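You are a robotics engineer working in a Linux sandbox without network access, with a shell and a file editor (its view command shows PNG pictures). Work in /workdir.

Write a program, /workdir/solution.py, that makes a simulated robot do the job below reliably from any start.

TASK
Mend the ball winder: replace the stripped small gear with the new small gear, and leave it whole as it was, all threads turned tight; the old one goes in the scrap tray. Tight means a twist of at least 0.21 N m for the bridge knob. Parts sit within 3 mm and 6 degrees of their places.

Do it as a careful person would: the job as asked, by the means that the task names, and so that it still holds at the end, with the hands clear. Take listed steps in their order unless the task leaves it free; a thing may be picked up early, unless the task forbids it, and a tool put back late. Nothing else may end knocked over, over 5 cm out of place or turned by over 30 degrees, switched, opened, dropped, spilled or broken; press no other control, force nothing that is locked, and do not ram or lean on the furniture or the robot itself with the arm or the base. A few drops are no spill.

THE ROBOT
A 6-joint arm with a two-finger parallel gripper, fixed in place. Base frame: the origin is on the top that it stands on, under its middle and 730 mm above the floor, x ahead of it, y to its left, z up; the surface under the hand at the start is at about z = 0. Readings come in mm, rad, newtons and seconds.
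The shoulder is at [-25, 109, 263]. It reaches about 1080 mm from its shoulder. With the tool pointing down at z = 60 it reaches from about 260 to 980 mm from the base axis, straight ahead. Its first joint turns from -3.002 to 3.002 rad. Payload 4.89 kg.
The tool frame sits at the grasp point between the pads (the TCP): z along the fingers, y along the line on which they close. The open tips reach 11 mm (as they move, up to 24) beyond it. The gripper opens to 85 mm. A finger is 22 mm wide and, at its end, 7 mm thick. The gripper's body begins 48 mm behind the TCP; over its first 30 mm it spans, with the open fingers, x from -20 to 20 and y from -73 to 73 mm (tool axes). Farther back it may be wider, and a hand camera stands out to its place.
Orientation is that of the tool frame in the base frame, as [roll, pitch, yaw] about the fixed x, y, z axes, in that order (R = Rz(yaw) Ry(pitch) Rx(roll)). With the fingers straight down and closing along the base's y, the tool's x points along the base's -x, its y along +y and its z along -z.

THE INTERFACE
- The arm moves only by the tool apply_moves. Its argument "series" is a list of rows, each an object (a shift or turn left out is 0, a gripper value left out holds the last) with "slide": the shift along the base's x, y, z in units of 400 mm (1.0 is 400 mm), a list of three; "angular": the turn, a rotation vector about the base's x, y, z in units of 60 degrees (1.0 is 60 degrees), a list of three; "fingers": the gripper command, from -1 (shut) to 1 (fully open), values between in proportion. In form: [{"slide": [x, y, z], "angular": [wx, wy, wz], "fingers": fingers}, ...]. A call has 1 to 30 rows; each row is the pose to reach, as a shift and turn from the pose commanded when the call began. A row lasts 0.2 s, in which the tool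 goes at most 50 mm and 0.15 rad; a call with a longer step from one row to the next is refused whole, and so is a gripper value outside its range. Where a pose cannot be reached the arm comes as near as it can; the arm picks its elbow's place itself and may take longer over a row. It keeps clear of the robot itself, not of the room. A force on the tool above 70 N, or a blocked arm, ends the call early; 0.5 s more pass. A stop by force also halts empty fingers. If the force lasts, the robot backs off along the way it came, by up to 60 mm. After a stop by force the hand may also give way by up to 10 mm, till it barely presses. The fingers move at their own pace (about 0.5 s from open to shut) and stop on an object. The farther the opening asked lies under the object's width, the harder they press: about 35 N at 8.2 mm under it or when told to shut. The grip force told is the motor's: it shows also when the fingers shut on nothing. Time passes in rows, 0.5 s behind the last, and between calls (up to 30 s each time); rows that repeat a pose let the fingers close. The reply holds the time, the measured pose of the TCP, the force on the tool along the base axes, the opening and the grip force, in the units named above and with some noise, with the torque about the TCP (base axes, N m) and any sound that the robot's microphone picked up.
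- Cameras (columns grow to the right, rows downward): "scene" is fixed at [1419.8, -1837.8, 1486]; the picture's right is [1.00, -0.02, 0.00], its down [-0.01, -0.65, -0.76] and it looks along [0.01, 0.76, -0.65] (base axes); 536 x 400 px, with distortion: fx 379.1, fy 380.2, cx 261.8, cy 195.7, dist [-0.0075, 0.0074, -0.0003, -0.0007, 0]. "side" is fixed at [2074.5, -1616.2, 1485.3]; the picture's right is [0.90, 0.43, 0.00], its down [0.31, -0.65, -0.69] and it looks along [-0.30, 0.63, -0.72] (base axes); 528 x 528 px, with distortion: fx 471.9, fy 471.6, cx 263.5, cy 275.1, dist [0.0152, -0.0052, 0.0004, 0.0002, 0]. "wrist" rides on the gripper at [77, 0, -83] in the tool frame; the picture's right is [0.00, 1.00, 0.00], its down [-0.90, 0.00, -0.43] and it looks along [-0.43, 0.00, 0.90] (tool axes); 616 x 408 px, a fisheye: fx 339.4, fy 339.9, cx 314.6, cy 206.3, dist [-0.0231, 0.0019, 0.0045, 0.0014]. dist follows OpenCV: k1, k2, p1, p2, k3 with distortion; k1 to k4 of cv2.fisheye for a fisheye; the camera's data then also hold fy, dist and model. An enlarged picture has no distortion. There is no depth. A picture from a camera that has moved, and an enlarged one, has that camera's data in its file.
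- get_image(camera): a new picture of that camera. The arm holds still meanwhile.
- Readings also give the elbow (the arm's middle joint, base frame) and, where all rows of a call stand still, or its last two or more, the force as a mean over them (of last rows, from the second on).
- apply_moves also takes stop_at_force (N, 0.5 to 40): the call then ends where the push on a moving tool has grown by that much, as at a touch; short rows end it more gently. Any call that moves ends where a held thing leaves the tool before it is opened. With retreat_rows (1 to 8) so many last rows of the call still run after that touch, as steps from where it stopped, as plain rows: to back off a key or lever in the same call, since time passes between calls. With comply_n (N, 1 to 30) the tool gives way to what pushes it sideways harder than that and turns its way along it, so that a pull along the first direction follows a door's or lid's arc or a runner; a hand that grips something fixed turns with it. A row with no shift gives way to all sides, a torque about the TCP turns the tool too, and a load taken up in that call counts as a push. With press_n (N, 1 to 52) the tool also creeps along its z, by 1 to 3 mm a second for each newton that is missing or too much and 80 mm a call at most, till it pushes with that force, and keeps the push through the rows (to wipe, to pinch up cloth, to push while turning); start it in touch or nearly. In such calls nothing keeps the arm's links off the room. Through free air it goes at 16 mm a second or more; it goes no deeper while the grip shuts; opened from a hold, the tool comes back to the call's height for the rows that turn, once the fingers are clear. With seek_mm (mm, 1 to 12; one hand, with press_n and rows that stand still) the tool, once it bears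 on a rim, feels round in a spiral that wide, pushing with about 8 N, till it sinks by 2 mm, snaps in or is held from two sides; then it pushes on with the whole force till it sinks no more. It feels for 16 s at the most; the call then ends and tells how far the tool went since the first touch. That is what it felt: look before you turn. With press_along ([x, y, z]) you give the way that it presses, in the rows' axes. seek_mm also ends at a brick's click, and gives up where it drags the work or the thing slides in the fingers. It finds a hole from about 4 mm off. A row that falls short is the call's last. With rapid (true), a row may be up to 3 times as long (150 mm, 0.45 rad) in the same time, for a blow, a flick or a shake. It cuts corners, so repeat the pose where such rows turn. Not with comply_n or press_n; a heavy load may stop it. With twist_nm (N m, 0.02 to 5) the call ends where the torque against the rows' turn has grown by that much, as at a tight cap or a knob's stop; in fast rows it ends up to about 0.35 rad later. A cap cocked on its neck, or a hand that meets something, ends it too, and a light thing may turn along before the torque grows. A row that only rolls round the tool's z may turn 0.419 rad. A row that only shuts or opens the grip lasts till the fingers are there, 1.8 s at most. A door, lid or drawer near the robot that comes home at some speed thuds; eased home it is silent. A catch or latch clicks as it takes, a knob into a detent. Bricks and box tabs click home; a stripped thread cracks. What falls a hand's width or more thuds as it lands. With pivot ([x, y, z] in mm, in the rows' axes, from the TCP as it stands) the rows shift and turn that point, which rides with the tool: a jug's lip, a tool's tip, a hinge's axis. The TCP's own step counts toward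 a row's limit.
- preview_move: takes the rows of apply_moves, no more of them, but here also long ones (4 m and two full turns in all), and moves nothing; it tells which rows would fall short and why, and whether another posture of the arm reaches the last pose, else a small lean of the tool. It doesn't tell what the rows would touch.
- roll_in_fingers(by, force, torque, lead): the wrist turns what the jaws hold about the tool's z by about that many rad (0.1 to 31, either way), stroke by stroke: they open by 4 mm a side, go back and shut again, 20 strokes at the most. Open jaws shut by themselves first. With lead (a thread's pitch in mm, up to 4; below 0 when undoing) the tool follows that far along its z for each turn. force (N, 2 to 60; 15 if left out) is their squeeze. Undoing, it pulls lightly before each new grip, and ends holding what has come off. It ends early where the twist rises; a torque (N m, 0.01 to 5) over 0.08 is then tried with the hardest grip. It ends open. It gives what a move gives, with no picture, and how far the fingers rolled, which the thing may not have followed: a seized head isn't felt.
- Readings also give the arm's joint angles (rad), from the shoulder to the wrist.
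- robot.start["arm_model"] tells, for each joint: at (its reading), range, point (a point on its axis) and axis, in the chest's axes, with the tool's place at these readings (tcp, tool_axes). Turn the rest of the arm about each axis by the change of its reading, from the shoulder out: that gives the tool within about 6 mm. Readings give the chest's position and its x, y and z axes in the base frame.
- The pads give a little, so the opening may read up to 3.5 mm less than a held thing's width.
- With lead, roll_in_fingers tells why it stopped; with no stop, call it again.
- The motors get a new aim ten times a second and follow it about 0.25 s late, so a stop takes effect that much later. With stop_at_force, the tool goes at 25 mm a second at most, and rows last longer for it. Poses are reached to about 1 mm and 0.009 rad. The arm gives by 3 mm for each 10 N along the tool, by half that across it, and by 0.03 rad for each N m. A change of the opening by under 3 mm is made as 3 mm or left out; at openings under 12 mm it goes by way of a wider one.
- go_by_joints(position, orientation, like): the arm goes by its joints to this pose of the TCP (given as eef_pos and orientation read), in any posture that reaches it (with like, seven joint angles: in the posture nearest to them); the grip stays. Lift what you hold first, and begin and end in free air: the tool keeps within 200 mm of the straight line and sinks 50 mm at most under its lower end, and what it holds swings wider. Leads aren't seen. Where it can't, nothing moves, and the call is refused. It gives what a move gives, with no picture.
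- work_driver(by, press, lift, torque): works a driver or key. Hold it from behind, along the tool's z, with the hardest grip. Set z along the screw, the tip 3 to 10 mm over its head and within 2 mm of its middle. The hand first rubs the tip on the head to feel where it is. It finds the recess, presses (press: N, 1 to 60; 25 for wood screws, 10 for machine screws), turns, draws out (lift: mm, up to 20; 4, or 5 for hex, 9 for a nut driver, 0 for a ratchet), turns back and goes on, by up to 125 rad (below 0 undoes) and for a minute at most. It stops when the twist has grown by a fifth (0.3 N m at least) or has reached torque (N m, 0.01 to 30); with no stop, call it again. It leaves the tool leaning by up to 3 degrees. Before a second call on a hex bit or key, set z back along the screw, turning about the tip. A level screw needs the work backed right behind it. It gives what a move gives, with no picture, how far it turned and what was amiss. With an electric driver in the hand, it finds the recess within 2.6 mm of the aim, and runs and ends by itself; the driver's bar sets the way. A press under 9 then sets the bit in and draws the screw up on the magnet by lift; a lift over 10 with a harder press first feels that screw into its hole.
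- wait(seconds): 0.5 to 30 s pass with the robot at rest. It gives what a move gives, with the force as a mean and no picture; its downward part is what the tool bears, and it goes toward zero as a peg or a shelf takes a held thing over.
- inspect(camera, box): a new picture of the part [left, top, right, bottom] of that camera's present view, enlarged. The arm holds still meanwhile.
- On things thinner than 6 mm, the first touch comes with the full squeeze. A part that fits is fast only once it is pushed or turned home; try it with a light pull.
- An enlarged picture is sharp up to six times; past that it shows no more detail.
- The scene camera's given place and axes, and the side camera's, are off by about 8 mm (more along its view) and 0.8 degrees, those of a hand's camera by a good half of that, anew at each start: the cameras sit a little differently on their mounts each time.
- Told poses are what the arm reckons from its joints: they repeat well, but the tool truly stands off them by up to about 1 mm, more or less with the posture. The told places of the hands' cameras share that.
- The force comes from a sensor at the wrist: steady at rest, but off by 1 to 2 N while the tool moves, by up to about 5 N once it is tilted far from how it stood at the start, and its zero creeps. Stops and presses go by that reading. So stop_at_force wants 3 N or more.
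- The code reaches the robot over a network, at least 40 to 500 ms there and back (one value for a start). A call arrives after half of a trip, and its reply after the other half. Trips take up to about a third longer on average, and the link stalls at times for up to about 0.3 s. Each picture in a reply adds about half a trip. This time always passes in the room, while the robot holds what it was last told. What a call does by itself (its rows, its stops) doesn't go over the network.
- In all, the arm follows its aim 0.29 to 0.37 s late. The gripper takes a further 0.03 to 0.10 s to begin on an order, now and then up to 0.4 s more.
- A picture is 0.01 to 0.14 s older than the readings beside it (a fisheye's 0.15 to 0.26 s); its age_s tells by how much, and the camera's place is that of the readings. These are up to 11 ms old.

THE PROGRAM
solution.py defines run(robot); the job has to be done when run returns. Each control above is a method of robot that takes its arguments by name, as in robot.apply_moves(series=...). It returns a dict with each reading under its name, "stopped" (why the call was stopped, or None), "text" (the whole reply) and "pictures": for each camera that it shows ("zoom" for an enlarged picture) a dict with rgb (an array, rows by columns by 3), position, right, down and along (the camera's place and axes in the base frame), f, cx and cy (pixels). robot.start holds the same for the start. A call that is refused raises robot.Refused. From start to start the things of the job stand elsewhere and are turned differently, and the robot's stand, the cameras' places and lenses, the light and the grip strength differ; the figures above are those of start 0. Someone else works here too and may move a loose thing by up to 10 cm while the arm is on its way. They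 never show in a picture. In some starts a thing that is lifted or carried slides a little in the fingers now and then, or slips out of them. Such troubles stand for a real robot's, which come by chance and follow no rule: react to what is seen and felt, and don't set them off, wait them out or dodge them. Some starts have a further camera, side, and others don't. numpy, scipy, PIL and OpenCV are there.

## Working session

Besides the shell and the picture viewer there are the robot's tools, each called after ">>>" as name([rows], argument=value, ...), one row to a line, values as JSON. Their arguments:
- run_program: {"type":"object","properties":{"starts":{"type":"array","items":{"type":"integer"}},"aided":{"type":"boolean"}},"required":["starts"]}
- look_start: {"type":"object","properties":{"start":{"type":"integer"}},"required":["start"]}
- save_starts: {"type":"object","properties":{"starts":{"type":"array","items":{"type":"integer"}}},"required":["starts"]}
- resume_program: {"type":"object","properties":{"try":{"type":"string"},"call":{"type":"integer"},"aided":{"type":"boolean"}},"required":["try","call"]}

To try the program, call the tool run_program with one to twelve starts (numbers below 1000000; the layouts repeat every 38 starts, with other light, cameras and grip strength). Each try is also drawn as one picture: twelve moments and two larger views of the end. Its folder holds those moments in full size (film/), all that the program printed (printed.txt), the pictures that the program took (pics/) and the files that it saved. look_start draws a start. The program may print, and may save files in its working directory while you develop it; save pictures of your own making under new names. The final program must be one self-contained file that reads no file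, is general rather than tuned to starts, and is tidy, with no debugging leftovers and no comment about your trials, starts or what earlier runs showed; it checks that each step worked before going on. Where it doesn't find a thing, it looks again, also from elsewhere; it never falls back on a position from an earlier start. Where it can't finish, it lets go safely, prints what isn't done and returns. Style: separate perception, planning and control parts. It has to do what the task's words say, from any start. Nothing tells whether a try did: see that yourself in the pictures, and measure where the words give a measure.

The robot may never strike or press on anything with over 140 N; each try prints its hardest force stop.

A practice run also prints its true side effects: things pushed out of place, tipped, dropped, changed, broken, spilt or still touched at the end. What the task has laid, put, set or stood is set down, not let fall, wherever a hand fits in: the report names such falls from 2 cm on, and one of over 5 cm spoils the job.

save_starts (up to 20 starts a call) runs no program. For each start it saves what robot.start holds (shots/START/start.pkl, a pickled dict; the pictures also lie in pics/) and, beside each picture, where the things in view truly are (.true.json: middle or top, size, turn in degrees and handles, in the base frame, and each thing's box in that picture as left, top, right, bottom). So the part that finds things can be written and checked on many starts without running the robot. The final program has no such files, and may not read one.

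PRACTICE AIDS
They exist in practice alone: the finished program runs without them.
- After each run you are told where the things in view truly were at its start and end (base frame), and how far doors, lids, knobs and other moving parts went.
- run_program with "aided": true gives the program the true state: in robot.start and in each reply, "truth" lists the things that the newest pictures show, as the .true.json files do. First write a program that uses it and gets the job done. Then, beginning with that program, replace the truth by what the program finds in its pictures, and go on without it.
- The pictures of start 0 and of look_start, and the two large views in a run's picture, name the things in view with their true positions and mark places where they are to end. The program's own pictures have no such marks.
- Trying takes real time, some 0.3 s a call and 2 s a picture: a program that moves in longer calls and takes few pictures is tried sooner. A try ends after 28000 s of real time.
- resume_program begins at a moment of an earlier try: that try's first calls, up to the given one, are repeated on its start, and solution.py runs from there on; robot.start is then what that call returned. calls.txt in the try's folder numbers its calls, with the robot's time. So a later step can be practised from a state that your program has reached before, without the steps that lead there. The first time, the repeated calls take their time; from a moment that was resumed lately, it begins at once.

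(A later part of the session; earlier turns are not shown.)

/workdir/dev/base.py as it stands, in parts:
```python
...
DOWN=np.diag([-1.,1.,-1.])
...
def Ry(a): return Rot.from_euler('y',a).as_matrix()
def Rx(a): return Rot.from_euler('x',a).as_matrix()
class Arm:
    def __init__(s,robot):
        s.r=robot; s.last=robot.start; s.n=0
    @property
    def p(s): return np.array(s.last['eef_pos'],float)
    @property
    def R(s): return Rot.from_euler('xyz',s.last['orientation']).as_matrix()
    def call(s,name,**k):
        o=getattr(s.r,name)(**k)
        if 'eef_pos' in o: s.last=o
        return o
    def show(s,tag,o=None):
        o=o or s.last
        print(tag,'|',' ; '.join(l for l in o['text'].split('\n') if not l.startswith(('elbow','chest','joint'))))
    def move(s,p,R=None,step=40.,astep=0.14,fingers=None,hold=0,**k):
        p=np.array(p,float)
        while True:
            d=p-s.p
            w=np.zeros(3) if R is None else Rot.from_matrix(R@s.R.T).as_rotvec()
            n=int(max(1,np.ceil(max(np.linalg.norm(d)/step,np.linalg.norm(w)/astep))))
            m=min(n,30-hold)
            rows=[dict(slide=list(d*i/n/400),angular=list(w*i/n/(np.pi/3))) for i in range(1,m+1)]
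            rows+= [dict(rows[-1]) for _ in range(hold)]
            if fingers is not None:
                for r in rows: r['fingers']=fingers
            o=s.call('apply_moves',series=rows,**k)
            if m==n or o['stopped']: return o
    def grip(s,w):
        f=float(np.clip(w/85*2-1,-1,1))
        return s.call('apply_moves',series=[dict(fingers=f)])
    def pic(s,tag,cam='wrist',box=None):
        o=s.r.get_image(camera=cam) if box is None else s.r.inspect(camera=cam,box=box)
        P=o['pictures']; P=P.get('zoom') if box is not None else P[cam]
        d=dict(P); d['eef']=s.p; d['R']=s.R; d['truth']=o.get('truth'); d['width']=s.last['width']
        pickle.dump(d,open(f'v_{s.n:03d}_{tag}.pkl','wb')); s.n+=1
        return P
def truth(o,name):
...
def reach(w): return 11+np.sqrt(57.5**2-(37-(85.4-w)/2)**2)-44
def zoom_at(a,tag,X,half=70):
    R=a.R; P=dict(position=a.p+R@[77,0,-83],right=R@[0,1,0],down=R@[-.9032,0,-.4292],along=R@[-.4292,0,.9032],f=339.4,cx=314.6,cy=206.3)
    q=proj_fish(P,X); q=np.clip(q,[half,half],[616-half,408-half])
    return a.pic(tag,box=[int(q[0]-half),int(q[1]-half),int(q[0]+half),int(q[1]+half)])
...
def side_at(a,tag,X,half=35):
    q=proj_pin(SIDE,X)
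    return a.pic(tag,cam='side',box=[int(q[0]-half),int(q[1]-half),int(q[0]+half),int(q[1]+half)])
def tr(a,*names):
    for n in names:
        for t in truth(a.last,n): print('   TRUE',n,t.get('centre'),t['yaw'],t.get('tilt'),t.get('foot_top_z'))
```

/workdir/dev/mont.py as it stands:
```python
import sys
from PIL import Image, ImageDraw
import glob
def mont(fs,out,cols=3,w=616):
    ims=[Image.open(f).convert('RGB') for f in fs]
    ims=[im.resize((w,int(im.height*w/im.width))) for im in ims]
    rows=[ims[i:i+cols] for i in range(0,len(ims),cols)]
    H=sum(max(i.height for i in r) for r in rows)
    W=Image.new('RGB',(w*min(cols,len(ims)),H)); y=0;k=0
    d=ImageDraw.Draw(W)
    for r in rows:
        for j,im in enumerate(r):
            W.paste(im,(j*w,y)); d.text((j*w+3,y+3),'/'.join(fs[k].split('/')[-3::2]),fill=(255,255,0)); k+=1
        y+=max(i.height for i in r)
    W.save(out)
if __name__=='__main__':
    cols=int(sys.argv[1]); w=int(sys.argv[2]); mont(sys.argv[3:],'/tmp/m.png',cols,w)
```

>>> run_program(starts=[0], aided=true)

```text
start 0: the program ran to its end; ended at 55 s after 47 calls; force stops 0; side effects: none; picture: runs/007_start0/film.png
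truly, at the start (base frame, mm): wooden gear middle [265.0, 525.0, 58.0], turned 90.0 degrees; new small gear middle [453.0, 254.0, 27.0], turned -142.0 degrees; gear bridge middle [265.0, 486.0, 61.0], turned 90.0 degrees; platter middle [265.0, 430.0, 75.0], turned 90.0 degrees; winding cone middle [265.0, 430.0, 122.0], turned 90.0 degrees; bridge knob middle [265.0, 362.0, 75.0], turned 90.0 degrees; bridge knob middle [265.0, 610.0, 75.0], turned 90.0 degrees; winder crank middle [288.0, 525.0, 95.0], turned 90.0 degrees; end cap middle [265.0, 430.0, 174.0], turned 90.0 degrees; stripped small gear middle [265.0, 430.0, 52.0], turned 90.0 degrees; winder scrap top [370.0, 770.0, 13.0], turned 90.0 degrees; ball winder base middle [265.0, 475.0, 93.0], turned 90.0 degrees; ball winder kit board middle [310.0, 480.0, 5.0], turned 90.0 degrees; ball winder leaflet middle [7.0, 480.0, 213.0], turned 90.0 degrees
truly, at the end (base frame, mm): wooden gear middle [265.0, 525.0, 58.0], turned 90.0 degrees; new small gear middle [453.0, 254.0, 27.0], turned -142.0 degrees; gear bridge middle [265.0, 486.0, 61.0], turned 90.0 degrees; platter middle [265.0, 430.0, 75.0], turned 90.0 degrees; winding cone middle [265.0, 430.0, 122.0], turned 90.0 degrees; bridge knob middle [265.0, 362.0, 75.0], turned 90.0 degrees; bridge knob middle [265.0, 610.0, 75.0], turned 90.0 degrees; winder crank middle [288.0, 525.0, 95.0], turned 90.0 degrees; end cap middle [265.0, 430.0, 174.0], turned 90.0 degrees; stripped small gear middle [265.0, 430.0, 52.0], turned 90.0 degrees; winder scrap top [370.0, 770.0, 13.0], turned 90.0 degrees; ball winder kit board middle [310.0, 480.0, 5.0], turned 90.0 degrees; ball winder base middle [265.0, 475.0, 93.0], turned 90.0 degrees; ball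 winder leaflet middle [7.0, 480.0, 213.0], turned 90.0 degrees; scrap tray middle [370.0, 770.0, 23.0], turned 90.0 degrees
 260. ] [ 0.0006 -0.     -0.0036] [0.4, 0.4, -0.2] [-0.07, 0.07, 0.01]
dz 22.6 [400.3 430.5 254.9] [ 0.0006 -0.002  -0.0036] [0.1, 0.3, 0.5] [-0.05, 0.02, 0.0]
dz 23.5 [399.9 430.3 250.6] [ 0.0006 -0.     -0.0036] [0.3, 0.3, 0.0] [-0.04, 0.04, 0.01]
dz 24.3 [399.8 430.3 245.1] [ 0.0006 -0.     -0.0036] [-0.1, 0.2, 0.2] [-0.03, -0.01, 0.01]
dz 25.2 [399.9 430.6 239.5] [ 0.0006 -0.     -0.0036] [0.0, 0.2, 0.2] [-0.02, 0.0, 0.01]
dz 26.0 [400.  430.3 235.5] [ 0.0006 -0.     -0.0036] [-0.5, 0.9, 0.3] [-0.12, -0.06, 0.01]
dz hold 27.4 [399.8 430.4 239.8] [ 0.0006 -0.     -0.0036] [-0.7, 0.5, 0.2] [-0.07, -0.09, -0.02]
dz hold 28.9 [399.8 430.4 245. ] [ 0.0006 -0.     -0.0036] [0.2, 0.8, 0.2] [-0.11, 0.03, -0.01]
dz hold 30.4 [399.8 430.2 249.8] [ 0.0006 -0.     -0.0036] [0.1, 0.2, -0.1] [-0.02, 0.02, -0.02]
dz hold 31.8 [399.7 430.3 255.1] [ 0.0006 -0.     -0.0036] [0.2, 0.1, 0.1] [-0.02, 0.03, -0.02]
dz hold 33.3 [399.7 430.3 260.4] [ 0.0006 -0.     -0.0036] [-0.5, 0.5, -0.8] [-0.06, -0.06, -0.02]
dz hold 34.7 [399.8 430.3 290.3] [ 0.0006 -0.002  -0.0036] [-0.3, -0.1, -0.7] [0.0, -0.03, -0.01]
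wait 36.3 [399.7 430.3 290.3] [ 0.0006 -0.002  -0.0036] [-0.1, -0.1, -0.6] [0.0, 0.0, -0.02]
dz hold 37.7 [399.6 430.3 260.3] [ 0.0006 -0.     -0.0036] [0.0, 0.2, 0.5] [-0.02, -0.01, 0.0]
wait 39.3 [399.6 430.3 260.3] [ 0.0006 -0.     -0.0036] [0.1, 0.3, 0.2] [-0.04, 0.01, 0.01]
dz hold 40.7 [399.4 430.1 290. ] [ 0.0006 -0.002  -0.0036] [-0.6, 0.2, -0.7] [-0.04, -0.09, -0.02]
wait 42.3 [399.4 430.1 289.9] [ 0.0006 -0.002  -0.0036] [-0.4, 0.3, -0.7] [-0.04, -0.07, -0.02]
dz hold 43.7 [399.6 430.  259.9] [ 0.0006 -0.     -0.0036] [0.0, 0.2, 0.1] [-0.03, 0.01, 0.0]
wait 45.3 [399.6 430.  259.9] [ 0.0006 -0.     -0.0036] [0.0, 0.4, 0.0] [-0.05, 0.0, 0.0]
dy 46.1 [400.1 460.7 260. ] [-0.0036 -0.002  -0.0036] [0.0, 0.5, -0.5] [-0.06, 0.0, 0.01]
wait 47.7 [400.1 460.4 260.2] [ 0.0004 -0.002  -0.0036] [-0.2, 0.3, -0.5] [-0.03, -0.03, 0.01]
dy 48.5 [399.9 429.8 260. ] [ 0.0016 -0.     -0.0036] [0.3, 0.2, -0.3] [-0.04, 0.07, 0.0]
wait 50.1 [399.8 430.1 259.9] [ 0.0004 -0.     -0.0036] [-0.1, 0.6, -0.1] [-0.07, 0.01, 0.0]
dy 50.9 [399.3 460.2 260.2] [-0.0036 -0.002  -0.0036] [0.4, -0.1, -0.2] [0.01, 0.04, -0.01]
wait 52.5 [399.4 460.1 260.2] [ 0.0006 -0.002  -0.0036] [0.4, -0.1, 0.1] [0.03, 0.05, 0.0]
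dy 53.3 [400.1 429.9 260.1] [ 0.0016 -0.     -0.0036] [-0.1, 0.5, -0.5] [-0.06, 0.01, 0.0]
wait 54.9 [400.  430.1 260.1] [ 0.0006 -0.     -0.0036] [-0.2, 0.6, -0.5] [-0.07, 0.0, 0.0]
```

```bash
cd /workdir; cat runs/007*/printed.txt
```

```text
s 1.3 [399.3 430.3 259.7] [-0.0016  0.     -0.0036] [0.5, 0.5, 0.1] [-0.07, 0.07, 0.02]
wait 2.8 [399.2 430.3 260.1] [ 0.0006 -0.     -0.0036] [0.4, 0.6, 0.0] [-0.07, 0.05, 0.01]
wait 4.4 [399.2 430.3 260.1] [ 0.0006 -0.     -0.0036] [0.6, 0.5, 0.0] [-0.07, 0.08, 0.02]
wait 5.9 [399.3 430.3 260.1] [ 0.0006 -0.     -0.0036] [0.3, 0.3, -0.2] [-0.04, 0.06, 0.01]
wait 7.5 [399.2 430.3 260.1] [ 0.0006 -0.     -0.0036] [0.6, 0.4, -0.2] [-0.06, 0.09, 0.02]
wait 9.0 [399.3 430.3 260.1] [ 0.0006 -0.     -0.0036] [0.2, 0.3, 0.0] [-0.04, 0.03, 0.01]
zero 9.9 [399.2 430.3 260.1] [ 0.0006 -0.     -0.0036] [0.3, 0.4, 0.2] [-0.06, 0.05, 0.02]
zero 10.7 [399.3 430.3 260.1] [ 0.0006 -0.     -0.0036] [0.4, 0.5, 0.1] [-0.07, 0.08, 0.02]
zero 11.6 [399.2 430.3 260.1] [ 0.0006 -0.     -0.0036] [0.4, 0.4, 0.0] [-0.05, 0.06, 0.01]
zero 12.4 [399.2 430.3 260.1] [ 0.0006 -0.     -0.0036] [0.5, 0.5, 0.0] [-0.07, 0.07, 0.01]
zero 13.3 [399.3 430.3 260.1] [ 0.0006 -0.     -0.0036] [0.4, 0.5, 0.0] [-0.07, 0.07, 0.01]
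+.2 14.1 [400.1 430.3 260. ] [ 0.0006 -0.     -0.0036] [0.6, 0.4, -0.2] [-0.05, 0.09, 0.01]
+.2 15.0 [400.  430.3 260. ] [ 0.0006 -0.     -0.0036] [0.3, 0.2, -0.1] [-0.04, 0.04, 0.01]
+.2 15.8 [400.  430.3 260. ] [ 0.0006 -0.     -0.0036] [0.6, 0.3, -0.1] [-0.04, 0.09, 0.01]
+.2 16.7 [400.  430.3 260. ] [ 0.0006 -0.     -0.0036] [0.4, 0.4, -0.2] [-0.06, 0.06, 0.01]
+.2 17.5 [400.  430.3 260. ] [ 0.0006 -0.     -0.0036] [0.2, 0.4, 0.0] [-0.06, 0.03, 0.01]
-.2 18.4 [400.  430.3 260. ] [ 0.0006 -0.     -0.0036] [0.3, 0.5, -0.1] [-0.06, 0.06, 0.0]
-.2 19.2 [400.  430.3 260. ] [ 0.0006 -0.     -0.0036] [0.6, 0.5, -0.1] [-0.07, 0.09, 0.01]
-.2 20.1 [400.  430.3 260. ] [ 0.0006 -0.     -0.0036] [0.5, 0.3, -0.3] [-0.04, 0.07, 0.03]
-.2 20.9 [400.  430.3 260. ] [ 0.0006 -0.     -0.0036] [0.4, 0.4, 0.0] [-0.06, 0.05, 0.01]
-.2 21.8 [400.  430.3 260. ] [ 0.0006 -0.     -0.0036] [0.4, 0.4, -0.2] [-0.07, 0.07, 0.01]
dz 22.6 [400.3 430.5 254.9] [ 0.0006 -0.002  -0.0036] [0.1, 0.3, 0.5] [-0.05, 0.02, 0.0]
dz 23.5 [399.9 430.3 250.6] [ 0.0006 -0.     -0.0036] [0.3, 0.3, 0.0] [-0.04, 0.04, 0.01]
dz 24.3 [399.8 430.3 245.1] [ 0.0006 -0.     -0.0036] [-0.1, 0.2, 0.2] [-0.03, -0.01, 0.01]
dz 25.2 [399.9 430.6 239.5] [ 0.0006 -0.     -0.0036] [0.0, 0.2, 0.2] [-0.02, 0.0, 0.01]
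dz 26.0 [400.  430.3 235.5] [ 0.0006 -0.     -0.0036] [-0.5, 0.9, 0.3] [-0.12, -0.06, 0.01]
dz hold 27.4 [399.8 430.4 239.8] [ 0.0006 -0.     -0.0036] [-0.7, 0.5, 0.2] [-0.07, -0.09, -0.02]
dz hold 28.9 [399.8 430.4 245. ] [ 0.0006 -0.     -0.0036] [0.2, 0.8, 0.2] [-0.11, 0.03, -0.01]
dz hold 30.4 [399.8 430.2 249.8] [ 0.0006 -0.     -0.0036] [0.1, 0.2, -0.1] [-0.02, 0.02, -0.02]
dz hold 31.8 [399.7 430.3 255.1] [ 0.0006 -0.     -0.0036] [0.2, 0.1, 0.1] [-0.02, 0.03, -0.02]
dz hold 33.3 [399.7 430.3 260.4] [ 0.0006 -0.     -0.0036] [-0.5, 0.5, -0.8] [-0.06, -0.06, -0.02]
dz hold 34.7 [399.8 430.3 290.3] [ 0.0006 -0.002  -0.0036] [-0.3, -0.1, -0.7] [0.0, -0.03, -0.01]
wait 36.3 [399.7 430.3 290.3] [ 0.0006 -0.002  -0.0036] [-0.1, -0.1, -0.6] [0.0, 0.0, -0.02]
dz hold 37.7 [399.6 430.3 260.3] [ 0.0006 -0.     -0.0036] [0.0, 0.2, 0.5] [-0.02, -0.01, 0.0]
wait 39.3 [399.6 430.3 260.3] [ 0.0006 -0.     -0.0036] [0.1, 0.3, 0.2] [-0.04, 0.01, 0.01]
dz hold 40.7 [399.4 430.1 290. ] [ 0.0006 -0.002  -0.0036] [-0.6, 0.2, -0.7] [-0.04, -0.09, -0.02]
wait 42.3 [399.4 430.1 289.9] [ 0.0006 -0.002  -0.0036] [-0.4, 0.3, -0.7] [-0.04, -0.07, -0.02]
dz hold 43.7 [399.6 430.  259.9] [ 0.0006 -0.     -0.0036] [0.0, 0.2, 0.1] [-0.03, 0.01, 0.0]
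wait 45.3 [399.6 430.  259.9] [ 0.0006 -0.     -0.0036] [0.0, 0.4, 0.0] [-0.05, 0.0, 0.0]
dy 46.1 [400.1 460.7 260. ] [-0.0036 -0.002  -0.0036] [0.0, 0.5, -0.5] [-0.06, 0.0, 0.01]
wait 47.7 [400.1 460.4 260.2] [ 0.0004 -0.002  -0.0036] [-0.2, 0.3, -0.5] [-0.03, -0.03, 0.01]
dy 48.5 [399.9 429.8 260. ] [ 0.0016 -0.     -0.0036] [0.3, 0.2, -0.3] [-0.04, 0.07, 0.0]
wait 50.1 [399.8 430.1 259.9] [ 0.0004 -0.     -0.0036] [-0.1, 0.6, -0.1] [-0.07, 0.01, 0.0]
dy 50.9 [399.3 460.2 260.2] [-0.0036 -0.002  -0.0036] [0.4, -0.1, -0.2] [0.01, 0.04, -0.01]
wait 52.5 [399.4 460.1 260.2] [ 0.0006 -0.002  -0.0036] [0.4, -0.1, 0.1] [0.03, 0.05, 0.0]
dy 53.3 [400.1 429.9 260.1] [ 0.0016 -0.     -0.0036] [-0.1, 0.5, -0.5] [-0.06, 0.01, 0.0]
wait 54.9 [400.  430.1 260.1] [ 0.0006 -0.     -0.0036] [-0.2, 0.6, -0.5] [-0.07, 0.0, 0.0]
```

```bash
cd /workdir && python3 - <<'E'
s=open('dev/base.py').read()
i=s.index('class Arm'); j=s.index('    def grip(')
s=s[:i]+'''class Arm:
    def __init__(s,robot):
        s.r=robot; s.last=robot.start; s.n=0; s.sync()
    def sync(s): s.cp=s.p; s.cR=s.R
    @property
    def p(s): return np.array(s.last['eef_pos'],float)
    @property
    def R(s): return Rot.from_euler('xyz',s.last['orientation']).as_matrix()
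    def call(s,name,**k):
        o=getattr(s.r,name)(**k)
        if 'eef_pos' in o: s.last=o
        if name=='roll_in_fingers': s.sync()
        return o
    def show(s,tag,o=None):
        o=o or s.last
        print(tag,'|',' ; '.join(l for l in o['text'].split('\\n') if not l.startswith(('elbow','chest','joint'))).replace('orientation','o').replace('gripper_force','gf').replace('eef_pos','p').replace('ft_force','f'))
    def move(s,p,R=None,step=40.,astep=0.14,fingers=None,hold=0,**k):
        p=np.array(p,float); R=s.cR if R is None else R
        while True:
            d=p-s.cp
            w=Rot.from_matrix(R@s.cR.T).as_rotvec()
            n=int(max(1,np.ceil(max(np.linalg.norm(d)/step,np.linalg.norm(w)/astep))))
            m=min(n,30-hold)
            rows=[dict(slide=list(d*i/n/400),angular=list(w*i/n/(np.pi/3))) for i in range(1,m+1)]
            rows+= [dict(rows[-1]) for _ in range(hold)]
            if fingers is not None:
                for r in rows: r['fingers']=fingers/85*2-1
            o=s.call('apply_moves',series=rows,**k)
            if o['stopped']:
                t=np.clip((s.p-s.cp)@d/max(d@d,1e-9),0,1); s.cp=s.cp+t*d
                t=np.clip(Rot.from_matrix(s.R@s.cR.T).as_rotvec()@w/max(w@w,1e-9),0,1); s.cR=Rot.from_rotvec(w*t).as_matrix()@s.cR
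            elif 'comply_n' in k or 'press_n' in k: s.sync()
            else: s.cp=s.cp+d*m/n; s.cR=Rot.from_rotvec(w*m/n).as_matrix()@s.cR
            if m==n or o['stopped']: return o
'''+s[j:]
s+='''
TH=np.radians(55); TILT=Ry(TH)@DOWN
def tilt_tcp(x,y,zc,w,R=TILT): return np.array([x,y,zc])+11*R[:,0]-reach(w)*R[:,2]
V=lambda *a: np.array(a,float)
UP=V(0,0,1)
'''
open('dev/base.py','w').write(s)
E
cat > dev/e1.py <<'E'
import time
def run(robot):
    a=Arm(robot)
    a.move([265,430,260],DOWN,fingers=45)
    a.move([265,430,192],DOWN,step=20,hold=1); a.grip(0)
    a.move([265,430,200],step=2); a.show('cap'); a.move([265,430,260])
    a.move([410,640,260]); a.move([410,640,42]); a.move([410,640,30],step=2,stop_at_force=4)
    a.grip(35); a.move([410,640,260])
    a.move([265,430,260],fingers=55); a.move([265,430,160],step=20,hold=1); a.grip(0)
    a.move([265,430,275],step=8)
    a.move([200,730,275]); a.move([200,730,97]); a.move([200,730,80],step=2,stop_at_force=4)
    a.grip(50); a.move([200,730,260]); a.move([380,430,260])
    g=tilt_tcp(264,430,71.5,58)
    a.move(g+V(70,0,60),TILT,fingers=75,hold=1); a.pic('plat')
    a.move(g,step=15,hold=2); a.show('at platter'); a.pic('plat'); side_at(a,'side',[300,430,130],35)
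    a.grip(0); a.show('grip'); zoom_at(a,'platz',[265,430,78],100)
    a.move(g+120*UP,step=8,hold=1); a.show('up'); zoom_at(a,'platz',[265,430,198],100); tr(a,'platter')
    q=tilt_tcp(339,130,10.5,58)
    a.move([q[0]+60,300,g[2]+120]); a.move([q[0],q[1],g[2]+120]); a.move(q+8*UP); a.show('above'); print(a.last['joint angles']); a.move(q-5*UP,step=2,stop_at_force=4); a.show('set'); side_at(a,'side',q+60*UP,35)
    a.grip(75); a.move(q+V(50,0,60),hold=1); a.pic('plat'); tr(a,'platter'); a.move(q+V(50,0,220))
    a.move([330,525,220],DOWN,fingers=40); a.move([265,525,150],hold=1); zoom_at(a,'crank',[280,525,85],100)
    a.move([265,525,95],step=15,hold=1); a.grip(0); a.show('crank'); zoom_at(a,'crank',[280,525,85],100)
    for dz in (2,4,6,9,14):
        a.move([265,525,95+dz],hold=2); a.show(f'pull{dz}')
    a.move([265,525,150],hold=1); zoom_at(a,'spindle',[265,525,75],60); tr(a,'winder crank')
    a.move([390,560,150]); a.move([390,560,40]); a.move([390,560,25],step=2,stop_at_force=4); a.show('set')
    a.grip(40); a.move([390,560,150],hold=1); zoom_at(a,'crank',[405,560,20],80); tr(a,'winder crank')
    a.move([265,610,150],fingers=45,hold=1); zoom_at(a,'knob',[265,610,75],50)
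    a.move([265,610,95],step=15,hold=1); a.grip(0); a.show('knob'); zoom_at(a,'knob',[265,610,75],70)
    print('n calls')
    for i in range(4):
        o=a.call('roll_in_fingers',by=-6.3,force=30,lead=-1.0); a.show('roll'); print(a.last['joint angles']); zoom_at(a,'knob',[265,610,75],70); tr(a,'bridge knob')
        if a.last['gripper_force']>5: break
    a.move(a.cp+50*UP,step=5,hold=1); a.show('up'); zoom_at(a,'stud',[265,610,70],50); tr(a,'bridge knob')
E
cat dev/base.py dev/e1.py > solution.py
```

```text
(no output)
```

>>> run_program(starts=[0], aided=true)

```text
start 0: the program ran to its end; ended at 211 s after 72 calls; force stops 1, the hardest at 70 N; side effects: none; picture: runs/008_start0/film.png
truly, at the start (base frame, mm): wooden gear middle [265.0, 525.0, 58.0], turned 90.0 degrees; new small gear middle [453.0, 254.0, 27.0], turned -142.0 degrees; gear bridge middle [265.0, 486.0, 61.0], turned 90.0 degrees; platter middle [265.0, 430.0, 75.0], turned 90.0 degrees; winding cone middle [265.0, 430.0, 122.0], turned 90.0 degrees; bridge knob middle [265.0, 362.0, 75.0], turned 90.0 degrees; bridge knob middle [265.0, 610.0, 75.0], turned 90.0 degrees; winder crank middle [288.0, 525.0, 95.0], turned 90.0 degrees; end cap middle [265.0, 430.0, 174.0], turned 90.0 degrees; stripped small gear middle [265.0, 430.0, 52.0], turned 90.0 degrees; winder scrap top [370.0, 770.0, 13.0], turned 90.0 degrees; ball winder base middle [265.0, 475.0, 93.0], turned 90.0 degrees; ball winder kit board middle [310.0, 480.0, 5.0], turned 90.0 degrees; ball winder leaflet middle [7.0, 480.0, 213.0], turned 90.0 degrees
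truly, at the end (base frame, mm): wooden gear middle [264.0, 525.0, 58.0], turned 90.0 degrees; new small gear middle [453.0, 254.0, 27.0], turned -142.0 degrees; gear bridge middle [265.0, 486.0, 61.0], turned 90.0 degrees; platter middle [340.0, 131.0, 14.0], turned 89.0 degrees; winding cone middle [202.0, 716.0, 51.0], turned 90.0 degrees; bridge knob middle [265.0, 362.0, 75.0], turned 90.0 degrees; bridge knob middle [265.0, 610.0, 80.0], turned 94.0 degrees; winder crank middle [414.0, 561.0, 33.0], turned 90.0 degrees; end cap middle [410.0, 640.0, 17.0], turned 90.0 degrees; stripped small gear middle [265.0, 430.0, 52.0], turned 90.0 degrees; winder scrap top [370.0, 770.0, 13.0], turned 90.0 degrees; ball winder base middle [265.0, 475.0, 93.0], turned 90.0 degrees; ball winder kit board middle [310.0, 480.0, 5.0], turned 90.0 degrees; scrap tray middle [370.0, 770.0, 23.0], turned 90.0 degrees; ball winder leaflet middle [7.0, 480.0, 213.0], turned 90.0 degrees
 1, the hardest at 70 N ; stopped in row 6: the force on the tool changed by as much as was asked; the commanded pose now lies on the row's line, as far along as the tool got
   TRUE winder crank [414.0, 561.0, 33.0] 90.0 3 [7.0, 59.0]
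knob | clock: 83.3 ; p: [265.1, 610.0, 95.0] ; o: [-3.138, -0.001, 3.138] ; f: [-0.1, -3.7, 0.6] ; mean force: [0.05, -2.95, 0.55] ; torque: [0.05, 0.0, 0.01] ; width: 27.9 ; gf: 34.7 ; stops so far: 1, the hardest at 70 N
n calls
roll | clock: 108.4 ; p: [265.6, 609.8, 95.8] ; o: [-3.14, -0.002, 0.016] ; f: [0.8, 0.0, -0.6] ; mean force: [0.73, 0.01, -0.65] ; torque: [0.01, 0.13, 0.0] ; width: 42.0 ; gf: 0.1 ; stops so far: 1, the hardest at 70 N ; fingers rolled: -6.301 ; strokes: 3
[1.037, 0.618, 0.0, 1.717, 2.339, 1.573, -2.121]
   TRUE bridge knob [265.0, 362.0, 75.0] 90.0 0 [66.0, 84.0]
   TRUE bridge knob [265.0, 610.0, 76.0] 91.0 0 [67.0, 85.0]
roll | clock: 141.5 ; p: [265.3, 610.0, 97.2] ; o: [-3.141, 0.003, 0.028] ; f: [0.5, 0.6, 0.0] ; mean force: [0.42, 0.5, -0.09] ; torque: [-0.06, 0.07, -0.02] ; width: 42.0 ; gf: 0.1 ; stops so far: 1, the hardest at 70 N ; fingers rolled: -6.301 ; strokes: 3
[1.035, 0.616, 0.0, 1.716, 2.332, 1.567, -2.135]
   TRUE bridge knob [265.0, 362.0, 75.0] 90.0 0 [66.0, 84.0]
   TRUE bridge knob [265.0, 610.0, 78.0] 92.0 0 [69.0, 87.0]
roll | clock: 174.6 ; p: [265.7, 610.1, 98.2] ; o: [3.131, 0.0, 0.049] ; f: [0.3, -0.1, 0.4] ; mean force: [0.28, -0.05, 0.33] ; torque: [0.03, 0.06, 0.0] ; width: 42.0 ; gf: 0.1 ; stops so far: 1, the hardest at 70 N ; fingers rolled: -6.301 ; strokes: 3
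[1.038, 0.618, 0.0, 1.707, 2.316, 1.576, -2.152]
   TRUE bridge knob [265.0, 362.0, 75.0] 90.0 0 [66.0, 84.0]
   TRUE bridge knob [265.0, 610.0, 79.0] 93.0 0 [70.0, 88.0]
roll | clock: 207.5 ; p: [265.8, 610.0, 100.1] ; o: [3.14, -0.003, 0.068] ; f: [-0.5, 0.0, -0.3] ; mean force: [-0.44, -0.03, -0.22] ; torque: [0.0, -0.07, -0.01] ; width: 42.0 ; gf: 0.0 ; stops so far: 1, the hardest at 70 N ; fingers rolled: -6.301 ; strokes: 3
[1.037, 0.613, 0.0, 1.714, 2.327, 1.574, -2.173]
   TRUE bridge knob [265.0, 362.0, 75.0] 90.0 0 [66.0, 84.0]
   TRUE bridge knob [265.0, 610.0, 80.0] 94.0 0 [71.0, 89.0]
up | clock: 210.5 ; p: [265.7, 609.8, 150.3] ; o: [3.14, -0.003, 0.068] ; f: [0.0, 0.4, -0.6] ; torque: [-0.06, 0.01, -0.02] ; width: 42.0 ; gf: 0.0 ; stops so far: 1, the hardest at 70 N
   TRUE bridge knob [265.0, 362.0, 75.0] 90.0 0 [66.0, 84.0]
   TRUE bridge knob [265.0, 610.0, 80.0] 94.0 0 [71.0, 89.0]
```

```bash
cd /workdir; head -c 4500 runs/008*/printed.txt; ls runs/008*/pics/*.png
```

```text
cap | clock: 5.8 ; p: [264.9, 429.7, 199.9] ; o: [3.141, 0.002, 3.138] ; f: [0.0, 0.0, -1.0] ; torque: [0.0, 0.0, -0.02] ; width: 22.0 ; gf: 34.2 ; heard: pop
at platter | clock: 40.1 ; p: [273.5, 431.0, 91.8] ; o: [-3.136, -0.96, 3.133] ; f: [0.3, 0.3, 1.7] ; mean force: [0.11, 0.51, 1.44] ; torque: [0.0, -0.1, -0.01] ; width: 75.2 ; gf: 0.1 ; stops so far: 1, the hardest at 70 N
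grip | clock: 41.9 ; p: [273.9, 430.3, 92.1] ; o: [-3.131, -0.96, 3.131] ; f: [0.2, 0.8, 1.7] ; mean force: [0.32, 0.36, 1.97] ; torque: [-0.07, -0.12, 0.06] ; width: 58.0 ; gf: 35.3 ; stops so far: 1, the hardest at 70 N
up | clock: 45.8 ; p: [273.4, 430.3, 211.6] ; o: [-3.131, -0.96, 3.131] ; f: [-0.1, 0.1, 1.0] ; torque: [-0.01, -0.08, -0.07] ; width: 58.0 ; gf: 34.7 ; stops so far: 1, the hardest at 70 N
   TRUE platter [265.0, 430.0, 193.0] 89.0 1 [188.0, 199.0]
above | clock: 50.9 ; p: [348.6, 130.0, 38.5] ; o: [-3.131, -0.96, 3.131] ; f: [0.6, 0.6, 0.9] ; torque: [-0.04, -0.01, 0.03] ; width: 58.0 ; gf: 34.0 ; stops so far: 1, the hardest at 70 N
[-0.007, 0.625, 0.0, 2.04, 1.705, 1.578, 0.002]
set | clock: 52.6 ; p: [348.4, 130.3, 32.2] ; o: [-3.131, -0.96, 3.131] ; f: [0.5, 0.5, 1.6] ; torque: [-0.03, -0.07, 0.02] ; width: 58.0 ; gf: 34.5 ; stops so far: 1, the hardest at 70 N ; stopped in row 6: the force on the tool changed by as much as was asked; the commanded pose now lies on the row's line, as far along as the tool got
   TRUE platter [340.0, 131.0, 14.0] 89.0 0 [9.0, 19.0]
crank | clock: 63.6 ; p: [264.9, 525.4, 94.6] ; o: [-3.14, 0.0, 3.138] ; f: [0.1, -1.0, 0.5] ; mean force: [0.09, -0.64, 0.93] ; torque: [-0.06, 0.02, 0.01] ; width: 22.0 ; gf: 34.8 ; stops so far: 1, the hardest at 70 N
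pull2 | clock: 64.9 ; p: [264.9, 525.0, 96.2] ; o: [-3.14, -0.002, 3.138] ; f: [0.4, 0.1, -2.3] ; mean force: [0.35, 0.0, -2.22] ; torque: [-0.05, 0.07, 0.0] ; width: 22.0 ; gf: 34.7 ; stops so far: 1, the hardest at 70 N
pull4 | clock: 66.2 ; p: [265.0, 525.4, 98.3] ; o: [3.141, -0.002, 3.138] ; f: [-0.1, 0.7, -2.0] ; mean force: [-0.09, 0.53, -1.89] ; torque: [-0.1, 0.0, 0.0] ; width: 22.0 ; gf: 34.7 ; stops so far: 1, the hardest at 70 N
pull6 | clock: 67.4 ; p: [264.9, 525.3, 100.8] ; o: [3.141, -0.002, 3.138] ; f: [0.2, 0.3, -2.2] ; mean force: [0.07, 0.22, -2.22] ; torque: [-0.04, 0.04, -0.01] ; width: 22.0 ; gf: 34.9 ; stops so far: 1, the hardest at 70 N
pull9 | clock: 68.7 ; p: [264.7, 525.2, 103.7] ; o: [3.141, -0.002, 3.138] ; f: [0.0, 0.6, -2.2] ; mean force: [-0.06, 0.55, -2.08] ; torque: [-0.07, 0.03, -0.01] ; width: 22.0 ; gf: 35.3 ; stops so far: 1, the hardest at 70 N
pull14 | clock: 69.9 ; p: [264.6, 525.3, 109.1] ; o: [3.141, -0.002, 3.138] ; f: [0.2, 0.2, -0.4] ; mean force: [-0.04, 0.25, -0.43] ; torque: [-0.02, 0.06, -0.01] ; width: 22.0 ; gf: 34.6 ; heard: pop ; stops so far: 1, the hardest at 70 N
   TRUE winder crank [288.0, 525.0, 150.0] 90.0 0 [125.0, 174.0]
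set | clock: 75.7 ; p: [390.2, 560.5, 33.6] ; o: [-3.14, -0.002, 3.138] ; f: [0.6, 0.7, 1.0] ; torque: [-0.09, 0.11, 0.01] ; width: 22.0 ; gf: 35.0 ; stops so far: 1, the hardest at 70 N ; stopped in row 6: the force on the tool changed by as much as was asked; the commanded pose now lies on the row's line, as far along as the tool got
   TRUE winder crank [414.0, 561.0, 33.0] 90.0 3 [7.0, 59.0]
knob | clock: 83.3 ; p: [265.1, 610.0, 95.0] ; o: [-3.138, -0.001, 3.138] ; f: [-0.1, -3.7, 0.6] ; mean force: [0.05, -2.95, 0.55] ; torque: [0.05, 0.0, 0.01] ; width: 27.9 ; gf: 34.7 ; stops so far: 1, the hardest at 70 N
n calls
roll | clock: 108.4 ; p: [265.6, 609.8, 95.8] ; o: [-3.14, -0.002, 0.016] ; f: [0.8, 0.0, -0.6] ; mean force: [0.73, 0.01, -0.65] ; torque: [0.01, 0.13, 0.0] ; width: 42.0 ; gf: 0.1 ; stops so far: 1, the hardest at 70 N ; fingers rolled: -6.301 ; strokes: 3
[1.037, 0.618, 0.0, 1.717, 2.339, 1.573, -2.121]
   TRUE bridge knob [265.0, 362.0, 75.0] 90.0 0 [66.0, 84.0]
   TRUE bridge knob [265.0, 610.0, 76.0] 91.0 0 [67.0, 85.0]
roll | clock: 141.5 ; p: [265.3, 610.0, 97.2] ; o: [-3.141, 0.003, 0.028] ; f: [0.5, 0.6, 0.0] ; mean force: [0.42, 0.5, -0.09] ; torque: [-0.06, 0.07, -0.02] ; width: 42.0 ; gf: 0.1 ; stops so far: 1, the hardest at 70 N ; fingers rolled: -6.301 ; strokes: 3
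[1.035, 0.616, 0.0, 1.716, 2.332, 1.567, -2.135]
   TRUE bridge knob [265.0, 362.0, 75.0] 90.0 0 [66.0, 84.0]
   TRUE bridge knob [265.0, 610.0, 78.0] 92.0 0 [69.0, 87.0]
roll | clock: 174.6 ; p: [265.7, 610.1, 98.2] ; o: [3.131, 0.0, 0.049] ; f: [0.3, -0.1, 0.4] ; runs/008_start0/pics/000_scene.png
runs/008_start0/pics/000_side.png
runs/008_start0/pics/000_wrist.png
runs/008_start0/pics/028_wrist.png
runs/008_start0/pics/030_wrist.png
runs/008_start0/pics/031_zoom.png
runs/008_start0/pics/034_zoom.png
runs/008_start0/pics/036_zoom.png
runs/008_start0/pics/043_zoom.png
runs/008_start0/pics/046_wrist.png
runs/008_start0/pics/051_zoom.png
runs/008_start0/pics/054_zoom.png
runs/008_start0/pics/063_zoom.png
runs/008_start0/pics/070_zoom.png
runs/008_start0/pics/072_zoom.png
runs/008_start0/pics/076_zoom.png
runs/008_start0/pics/079_zoom.png
runs/008_start0/pics/082_zoom.png
runs/008_start0/pics/085_zoom.png
runs/008_start0/pics/088_zoom.png
runs/008_start0/pics/090_zoom.png
```

```bash
cd /workdir; head -30 runs/008*/calls.txt | tr '\n' ';'; python3 dev/mont.py 4 460 runs/008_start0/pics/0{28,30,31,34,36,43,46,51,54,63,70,72,76,79,88,90}*.png
```

```text
1 1.7 s apply_moves;2 3.3 s apply_moves;3 4.4 s apply_moves;4 5.8 s apply_moves;5 6.9 s apply_moves;6 8.9 s apply_moves;7 10.8 s apply_moves;8 12.6 s apply_moves;9 14.0 s apply_moves;10 15.9 s apply_moves;11 17.9 s apply_moves;12 19.8 s apply_moves;13 21.4 s apply_moves;14 25.1 s apply_moves;15 27.3 s apply_moves;16 29.1 s apply_moves;17 30.2 s apply_moves;18 31.4 s apply_moves;19 32.9 s apply_moves;20 35.3 s apply_moves;21 37.5 s apply_moves;22 37.6 s get_image;23 40.1 s apply_moves;24 40.1 s get_image;25 40.2 s inspect;26 41.9 s apply_moves;27 41.9 s inspect;28 45.8 s apply_moves;29 45.9 s inspect;30 47.5 s apply_moves;
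```

View /tmp/m.png

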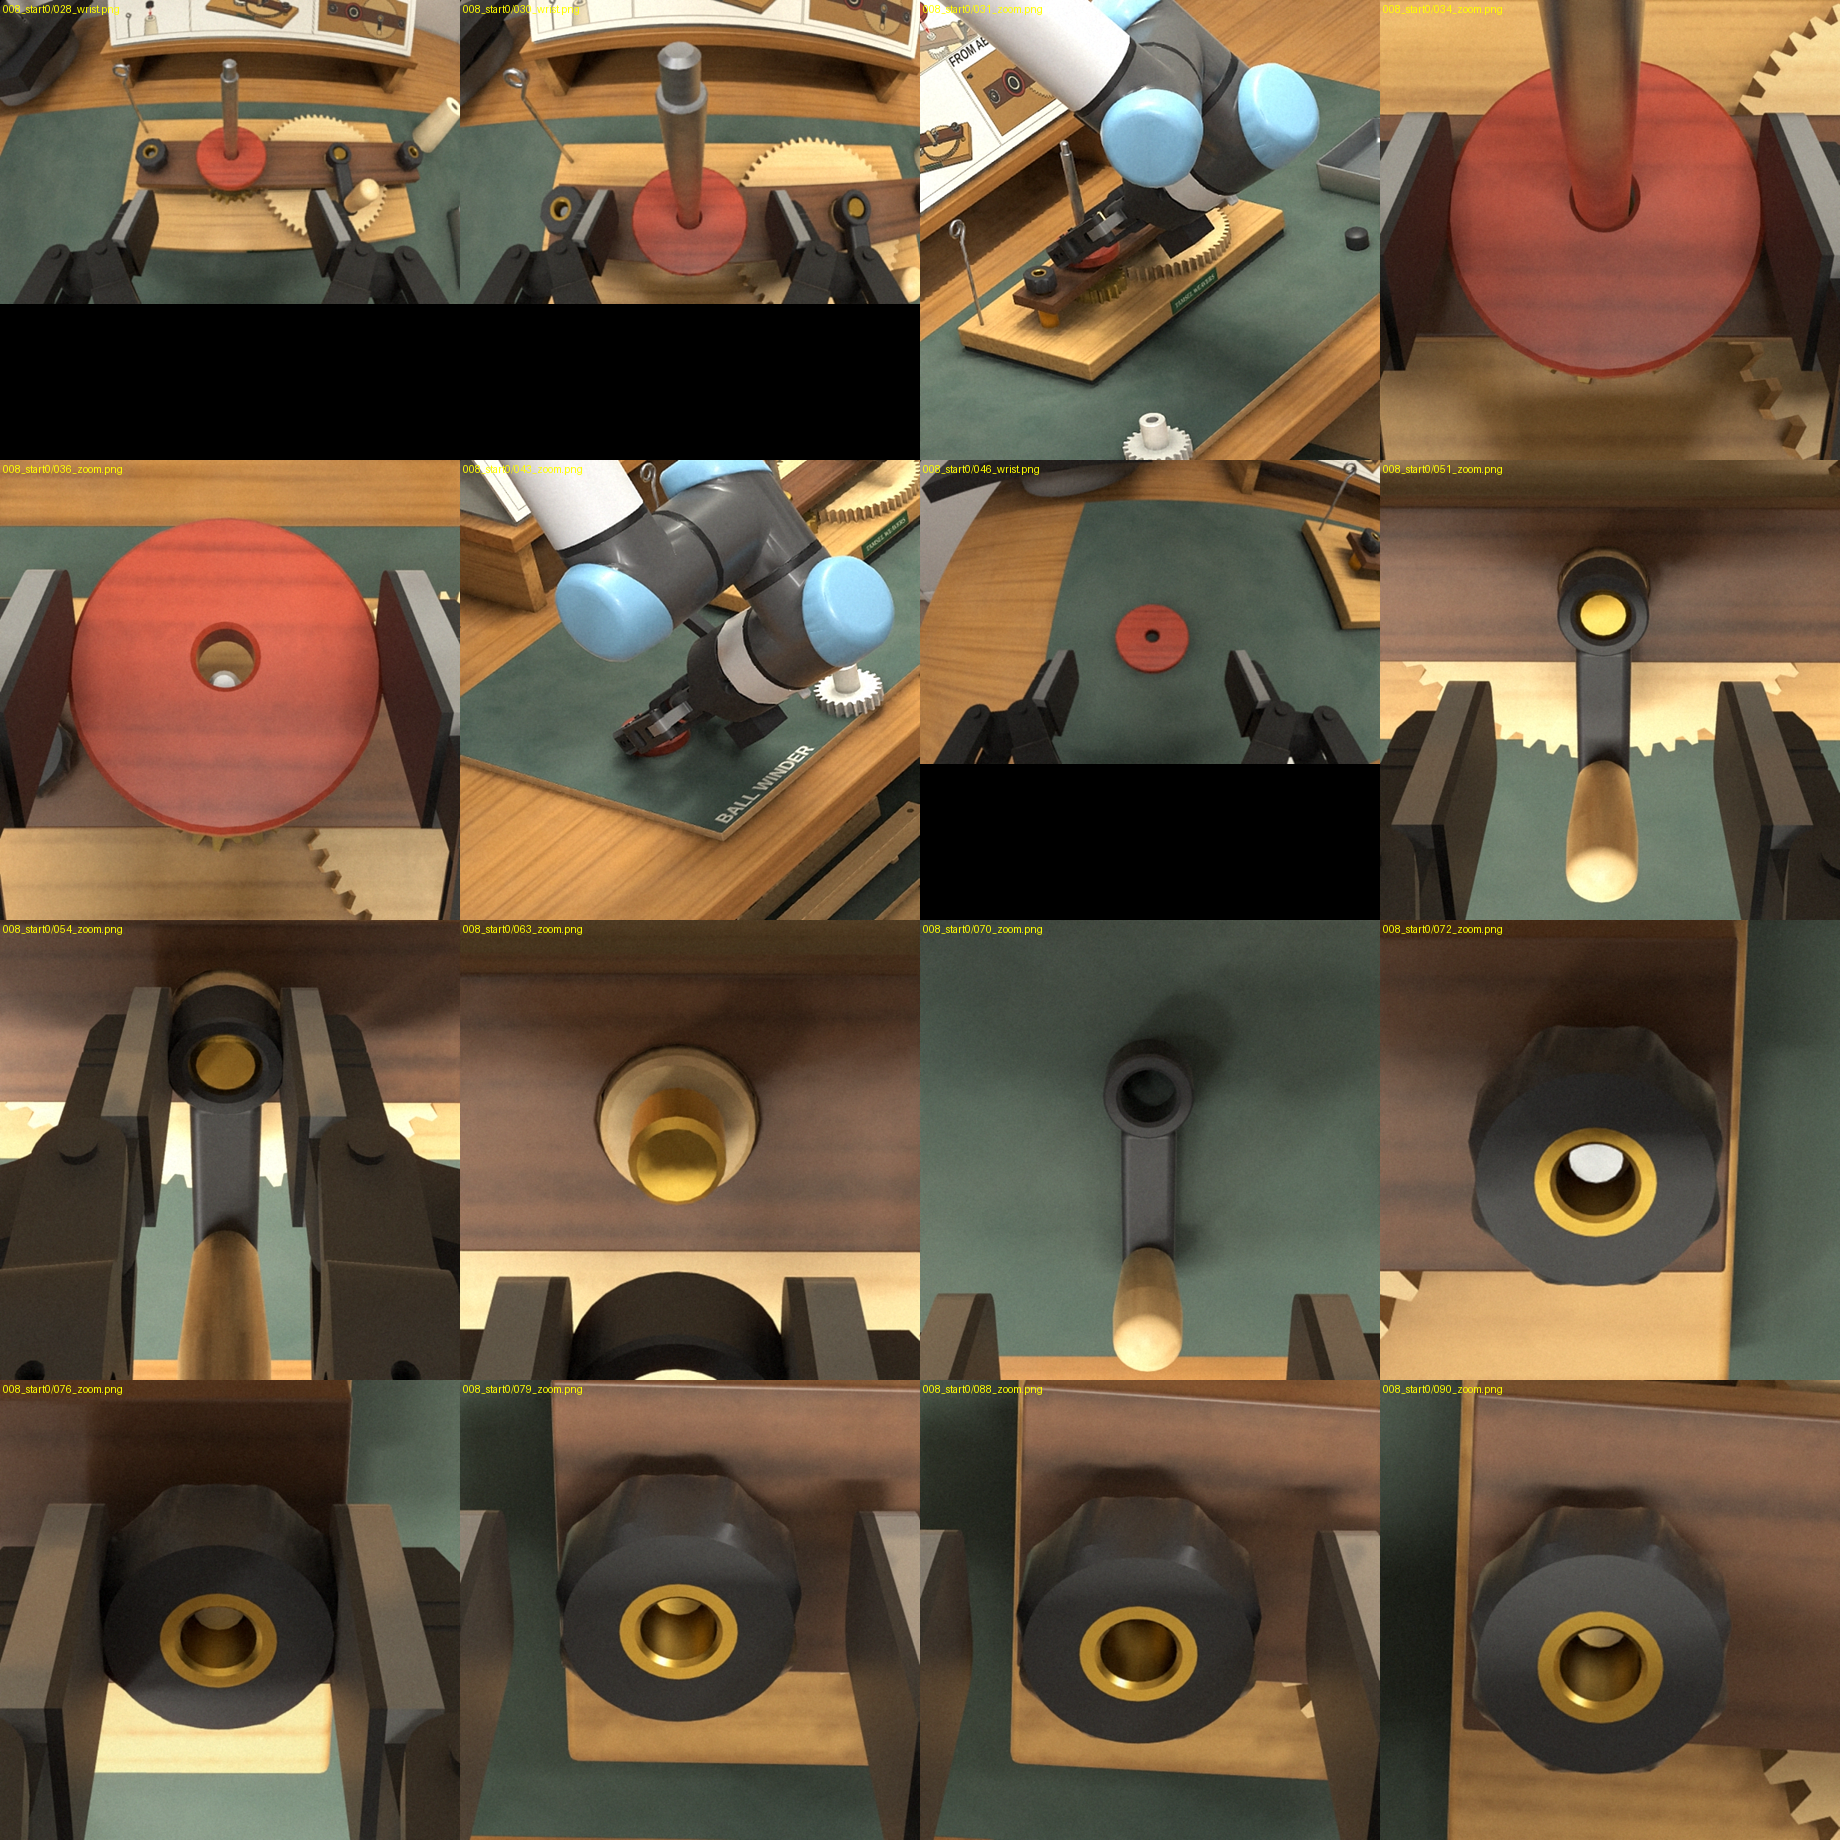

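```bash
cd /workdir && cat > dev/e1.py <<'E'
def run(robot):
    a=Arm(robot); a.show('start'); a.pic('x'); tr(a,'winding cone')
    a.cp=V(265,430,275); a.cR=DOWN
    a.move([200,730,275]); a.show('1'); a.pic('x'); print(a.last['joint angles'], a.last['elbow']); side_at(a,'s',[200,600,300],60); tr(a,'winding cone')
    a.move([200,730,97]); a.show('2'); a.pic('x'); side_at(a,'s',[200,600,200],60); tr(a,'winding cone')
    a.move([200,730,80],step=2,stop_at_force=4); a.show('3'); a.pic('x'); tr(a,'winding cone')
E
cat dev/base.py dev/e1.py > solution.py
```

```text
(no output)
```

>>> resume_program(try="008_start0", call=14, aided=true)

```text
start 0: the program ran to its end; ended at 31 s after 9 calls; force stops 0; side effects: winder cone is still touched; picture: runs/009_start0/film.png
truly, at the start (base frame, mm): wooden gear middle [265.0, 525.0, 58.0], turned 90.0 degrees; new small gear middle [453.0, 254.0, 27.0], turned -142.0 degrees; gear bridge middle [265.0, 486.0, 61.0], turned 90.0 degrees; platter middle [265.0, 430.0, 75.0], turned 90.0 degrees; winding cone middle [265.0, 430.0, 122.0], turned 90.0 degrees; bridge knob middle [265.0, 362.0, 75.0], turned 90.0 degrees; bridge knob middle [265.0, 610.0, 75.0], turned 90.0 degrees; winder crank middle [288.0, 525.0, 95.0], turned 90.0 degrees; end cap middle [265.0, 430.0, 174.0], turned 90.0 degrees; stripped small gear middle [265.0, 430.0, 52.0], turned 90.0 degrees; winder scrap top [370.0, 770.0, 13.0], turned 90.0 degrees; ball winder base middle [265.0, 475.0, 93.0], turned 90.0 degrees; ball winder kit board middle [310.0, 480.0, 5.0], turned 90.0 degrees; ball winder leaflet middle [7.0, 480.0, 213.0], turned 90.0 degrees
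truly, at the end (base frame, mm): wooden gear middle [265.0, 525.0, 58.0], turned 90.0 degrees; new small gear middle [453.0, 254.0, 27.0], turned -142.0 degrees; gear bridge middle [265.0, 486.0, 61.0], turned 90.0 degrees; platter middle [265.0, 430.0, 75.0], turned 90.0 degrees; winding cone middle [202.0, 718.0, 51.0], turned 90.0 degrees; bridge knob middle [265.0, 362.0, 75.0], turned 90.0 degrees; bridge knob middle [265.0, 610.0, 75.0], turned 90.0 degrees; winder crank middle [288.0, 525.0, 95.0], turned 90.0 degrees; end cap middle [410.0, 640.0, 17.0], turned 90.0 degrees; stripped small gear middle [265.0, 430.0, 52.0], turned 90.0 degrees; winder scrap top [370.0, 770.0, 13.0], turned 90.0 degrees; scrap tray middle [370.0, 770.0, 23.0], turned 90.0 degrees; ball winder base middle [265.0, 475.0, 93.0], turned 90.0 degrees; ball winder kit board middle [310.0, 480.0, 5.0], turned 90.0 degrees; ball winder leaflet middle [7.0, 480.0, 213.0], turned 90.0 degrees
start | clock: 25.1 ; p: [264.5, 430.3, 274.9] ; o: [3.14, 0.002, 3.138] ; f: [0.2, 0.1, -1.2] ; torque: [0.0, 0.04, -0.02] ; width: 34.0 ; gf: 34.8
   TRUE winding cone [265.0, 430.0, 237.0] 90.0 0 [194.0, 279.0]
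1 | clock: 27.4 ; p: [198.8, 730.3, 275.1] ; o: [-3.135, 0.003, 3.138] ; f: [-0.5, 0.1, -0.2] ; torque: [-0.03, -0.07, 0.0] ; width: 0.0 ; gf: 27.6 ; heard: thud ; stopped in row 8: the held thing left the tool; the commanded pose is now the measured one
[1.203, 0.632, 0.0, 1.166, 1.792, 1.576, 1.208] [144.0, 237.1, 606.1]
   TRUE winding cone [202.0, 717.0, 51.0] 90.0 0 [9.0, 93.0]
2 | clock: 29.3 ; p: [199.5, 733.3, 117.6] ; o: [3.138, 0.005, 3.138] ; f: [-2.2, -4.7, 43.5] ; torque: [-0.32, 0.12, 0.0] ; width: 0.0 ; gf: 28.8
   TRUE winding cone [202.0, 719.0, 52.0] 90.0 2 [9.0, 95.0]
3 | clock: 30.6 ; p: [199.9, 731.6, 117.2] ; o: [-3.136, 0.004, 3.138] ; f: [-0.2, -0.6, 5.4] ; torque: [-0.08, 0.16, -0.02] ; width: 0.0 ; gf: 28.5 ; stopped in row 3: the force on the tool changed by as much as was asked; the commanded pose now lies on the row's line, as far along as the tool got
   TRUE winding cone [202.0, 718.0, 51.0] 90.0 1 [9.0, 94.0]
```

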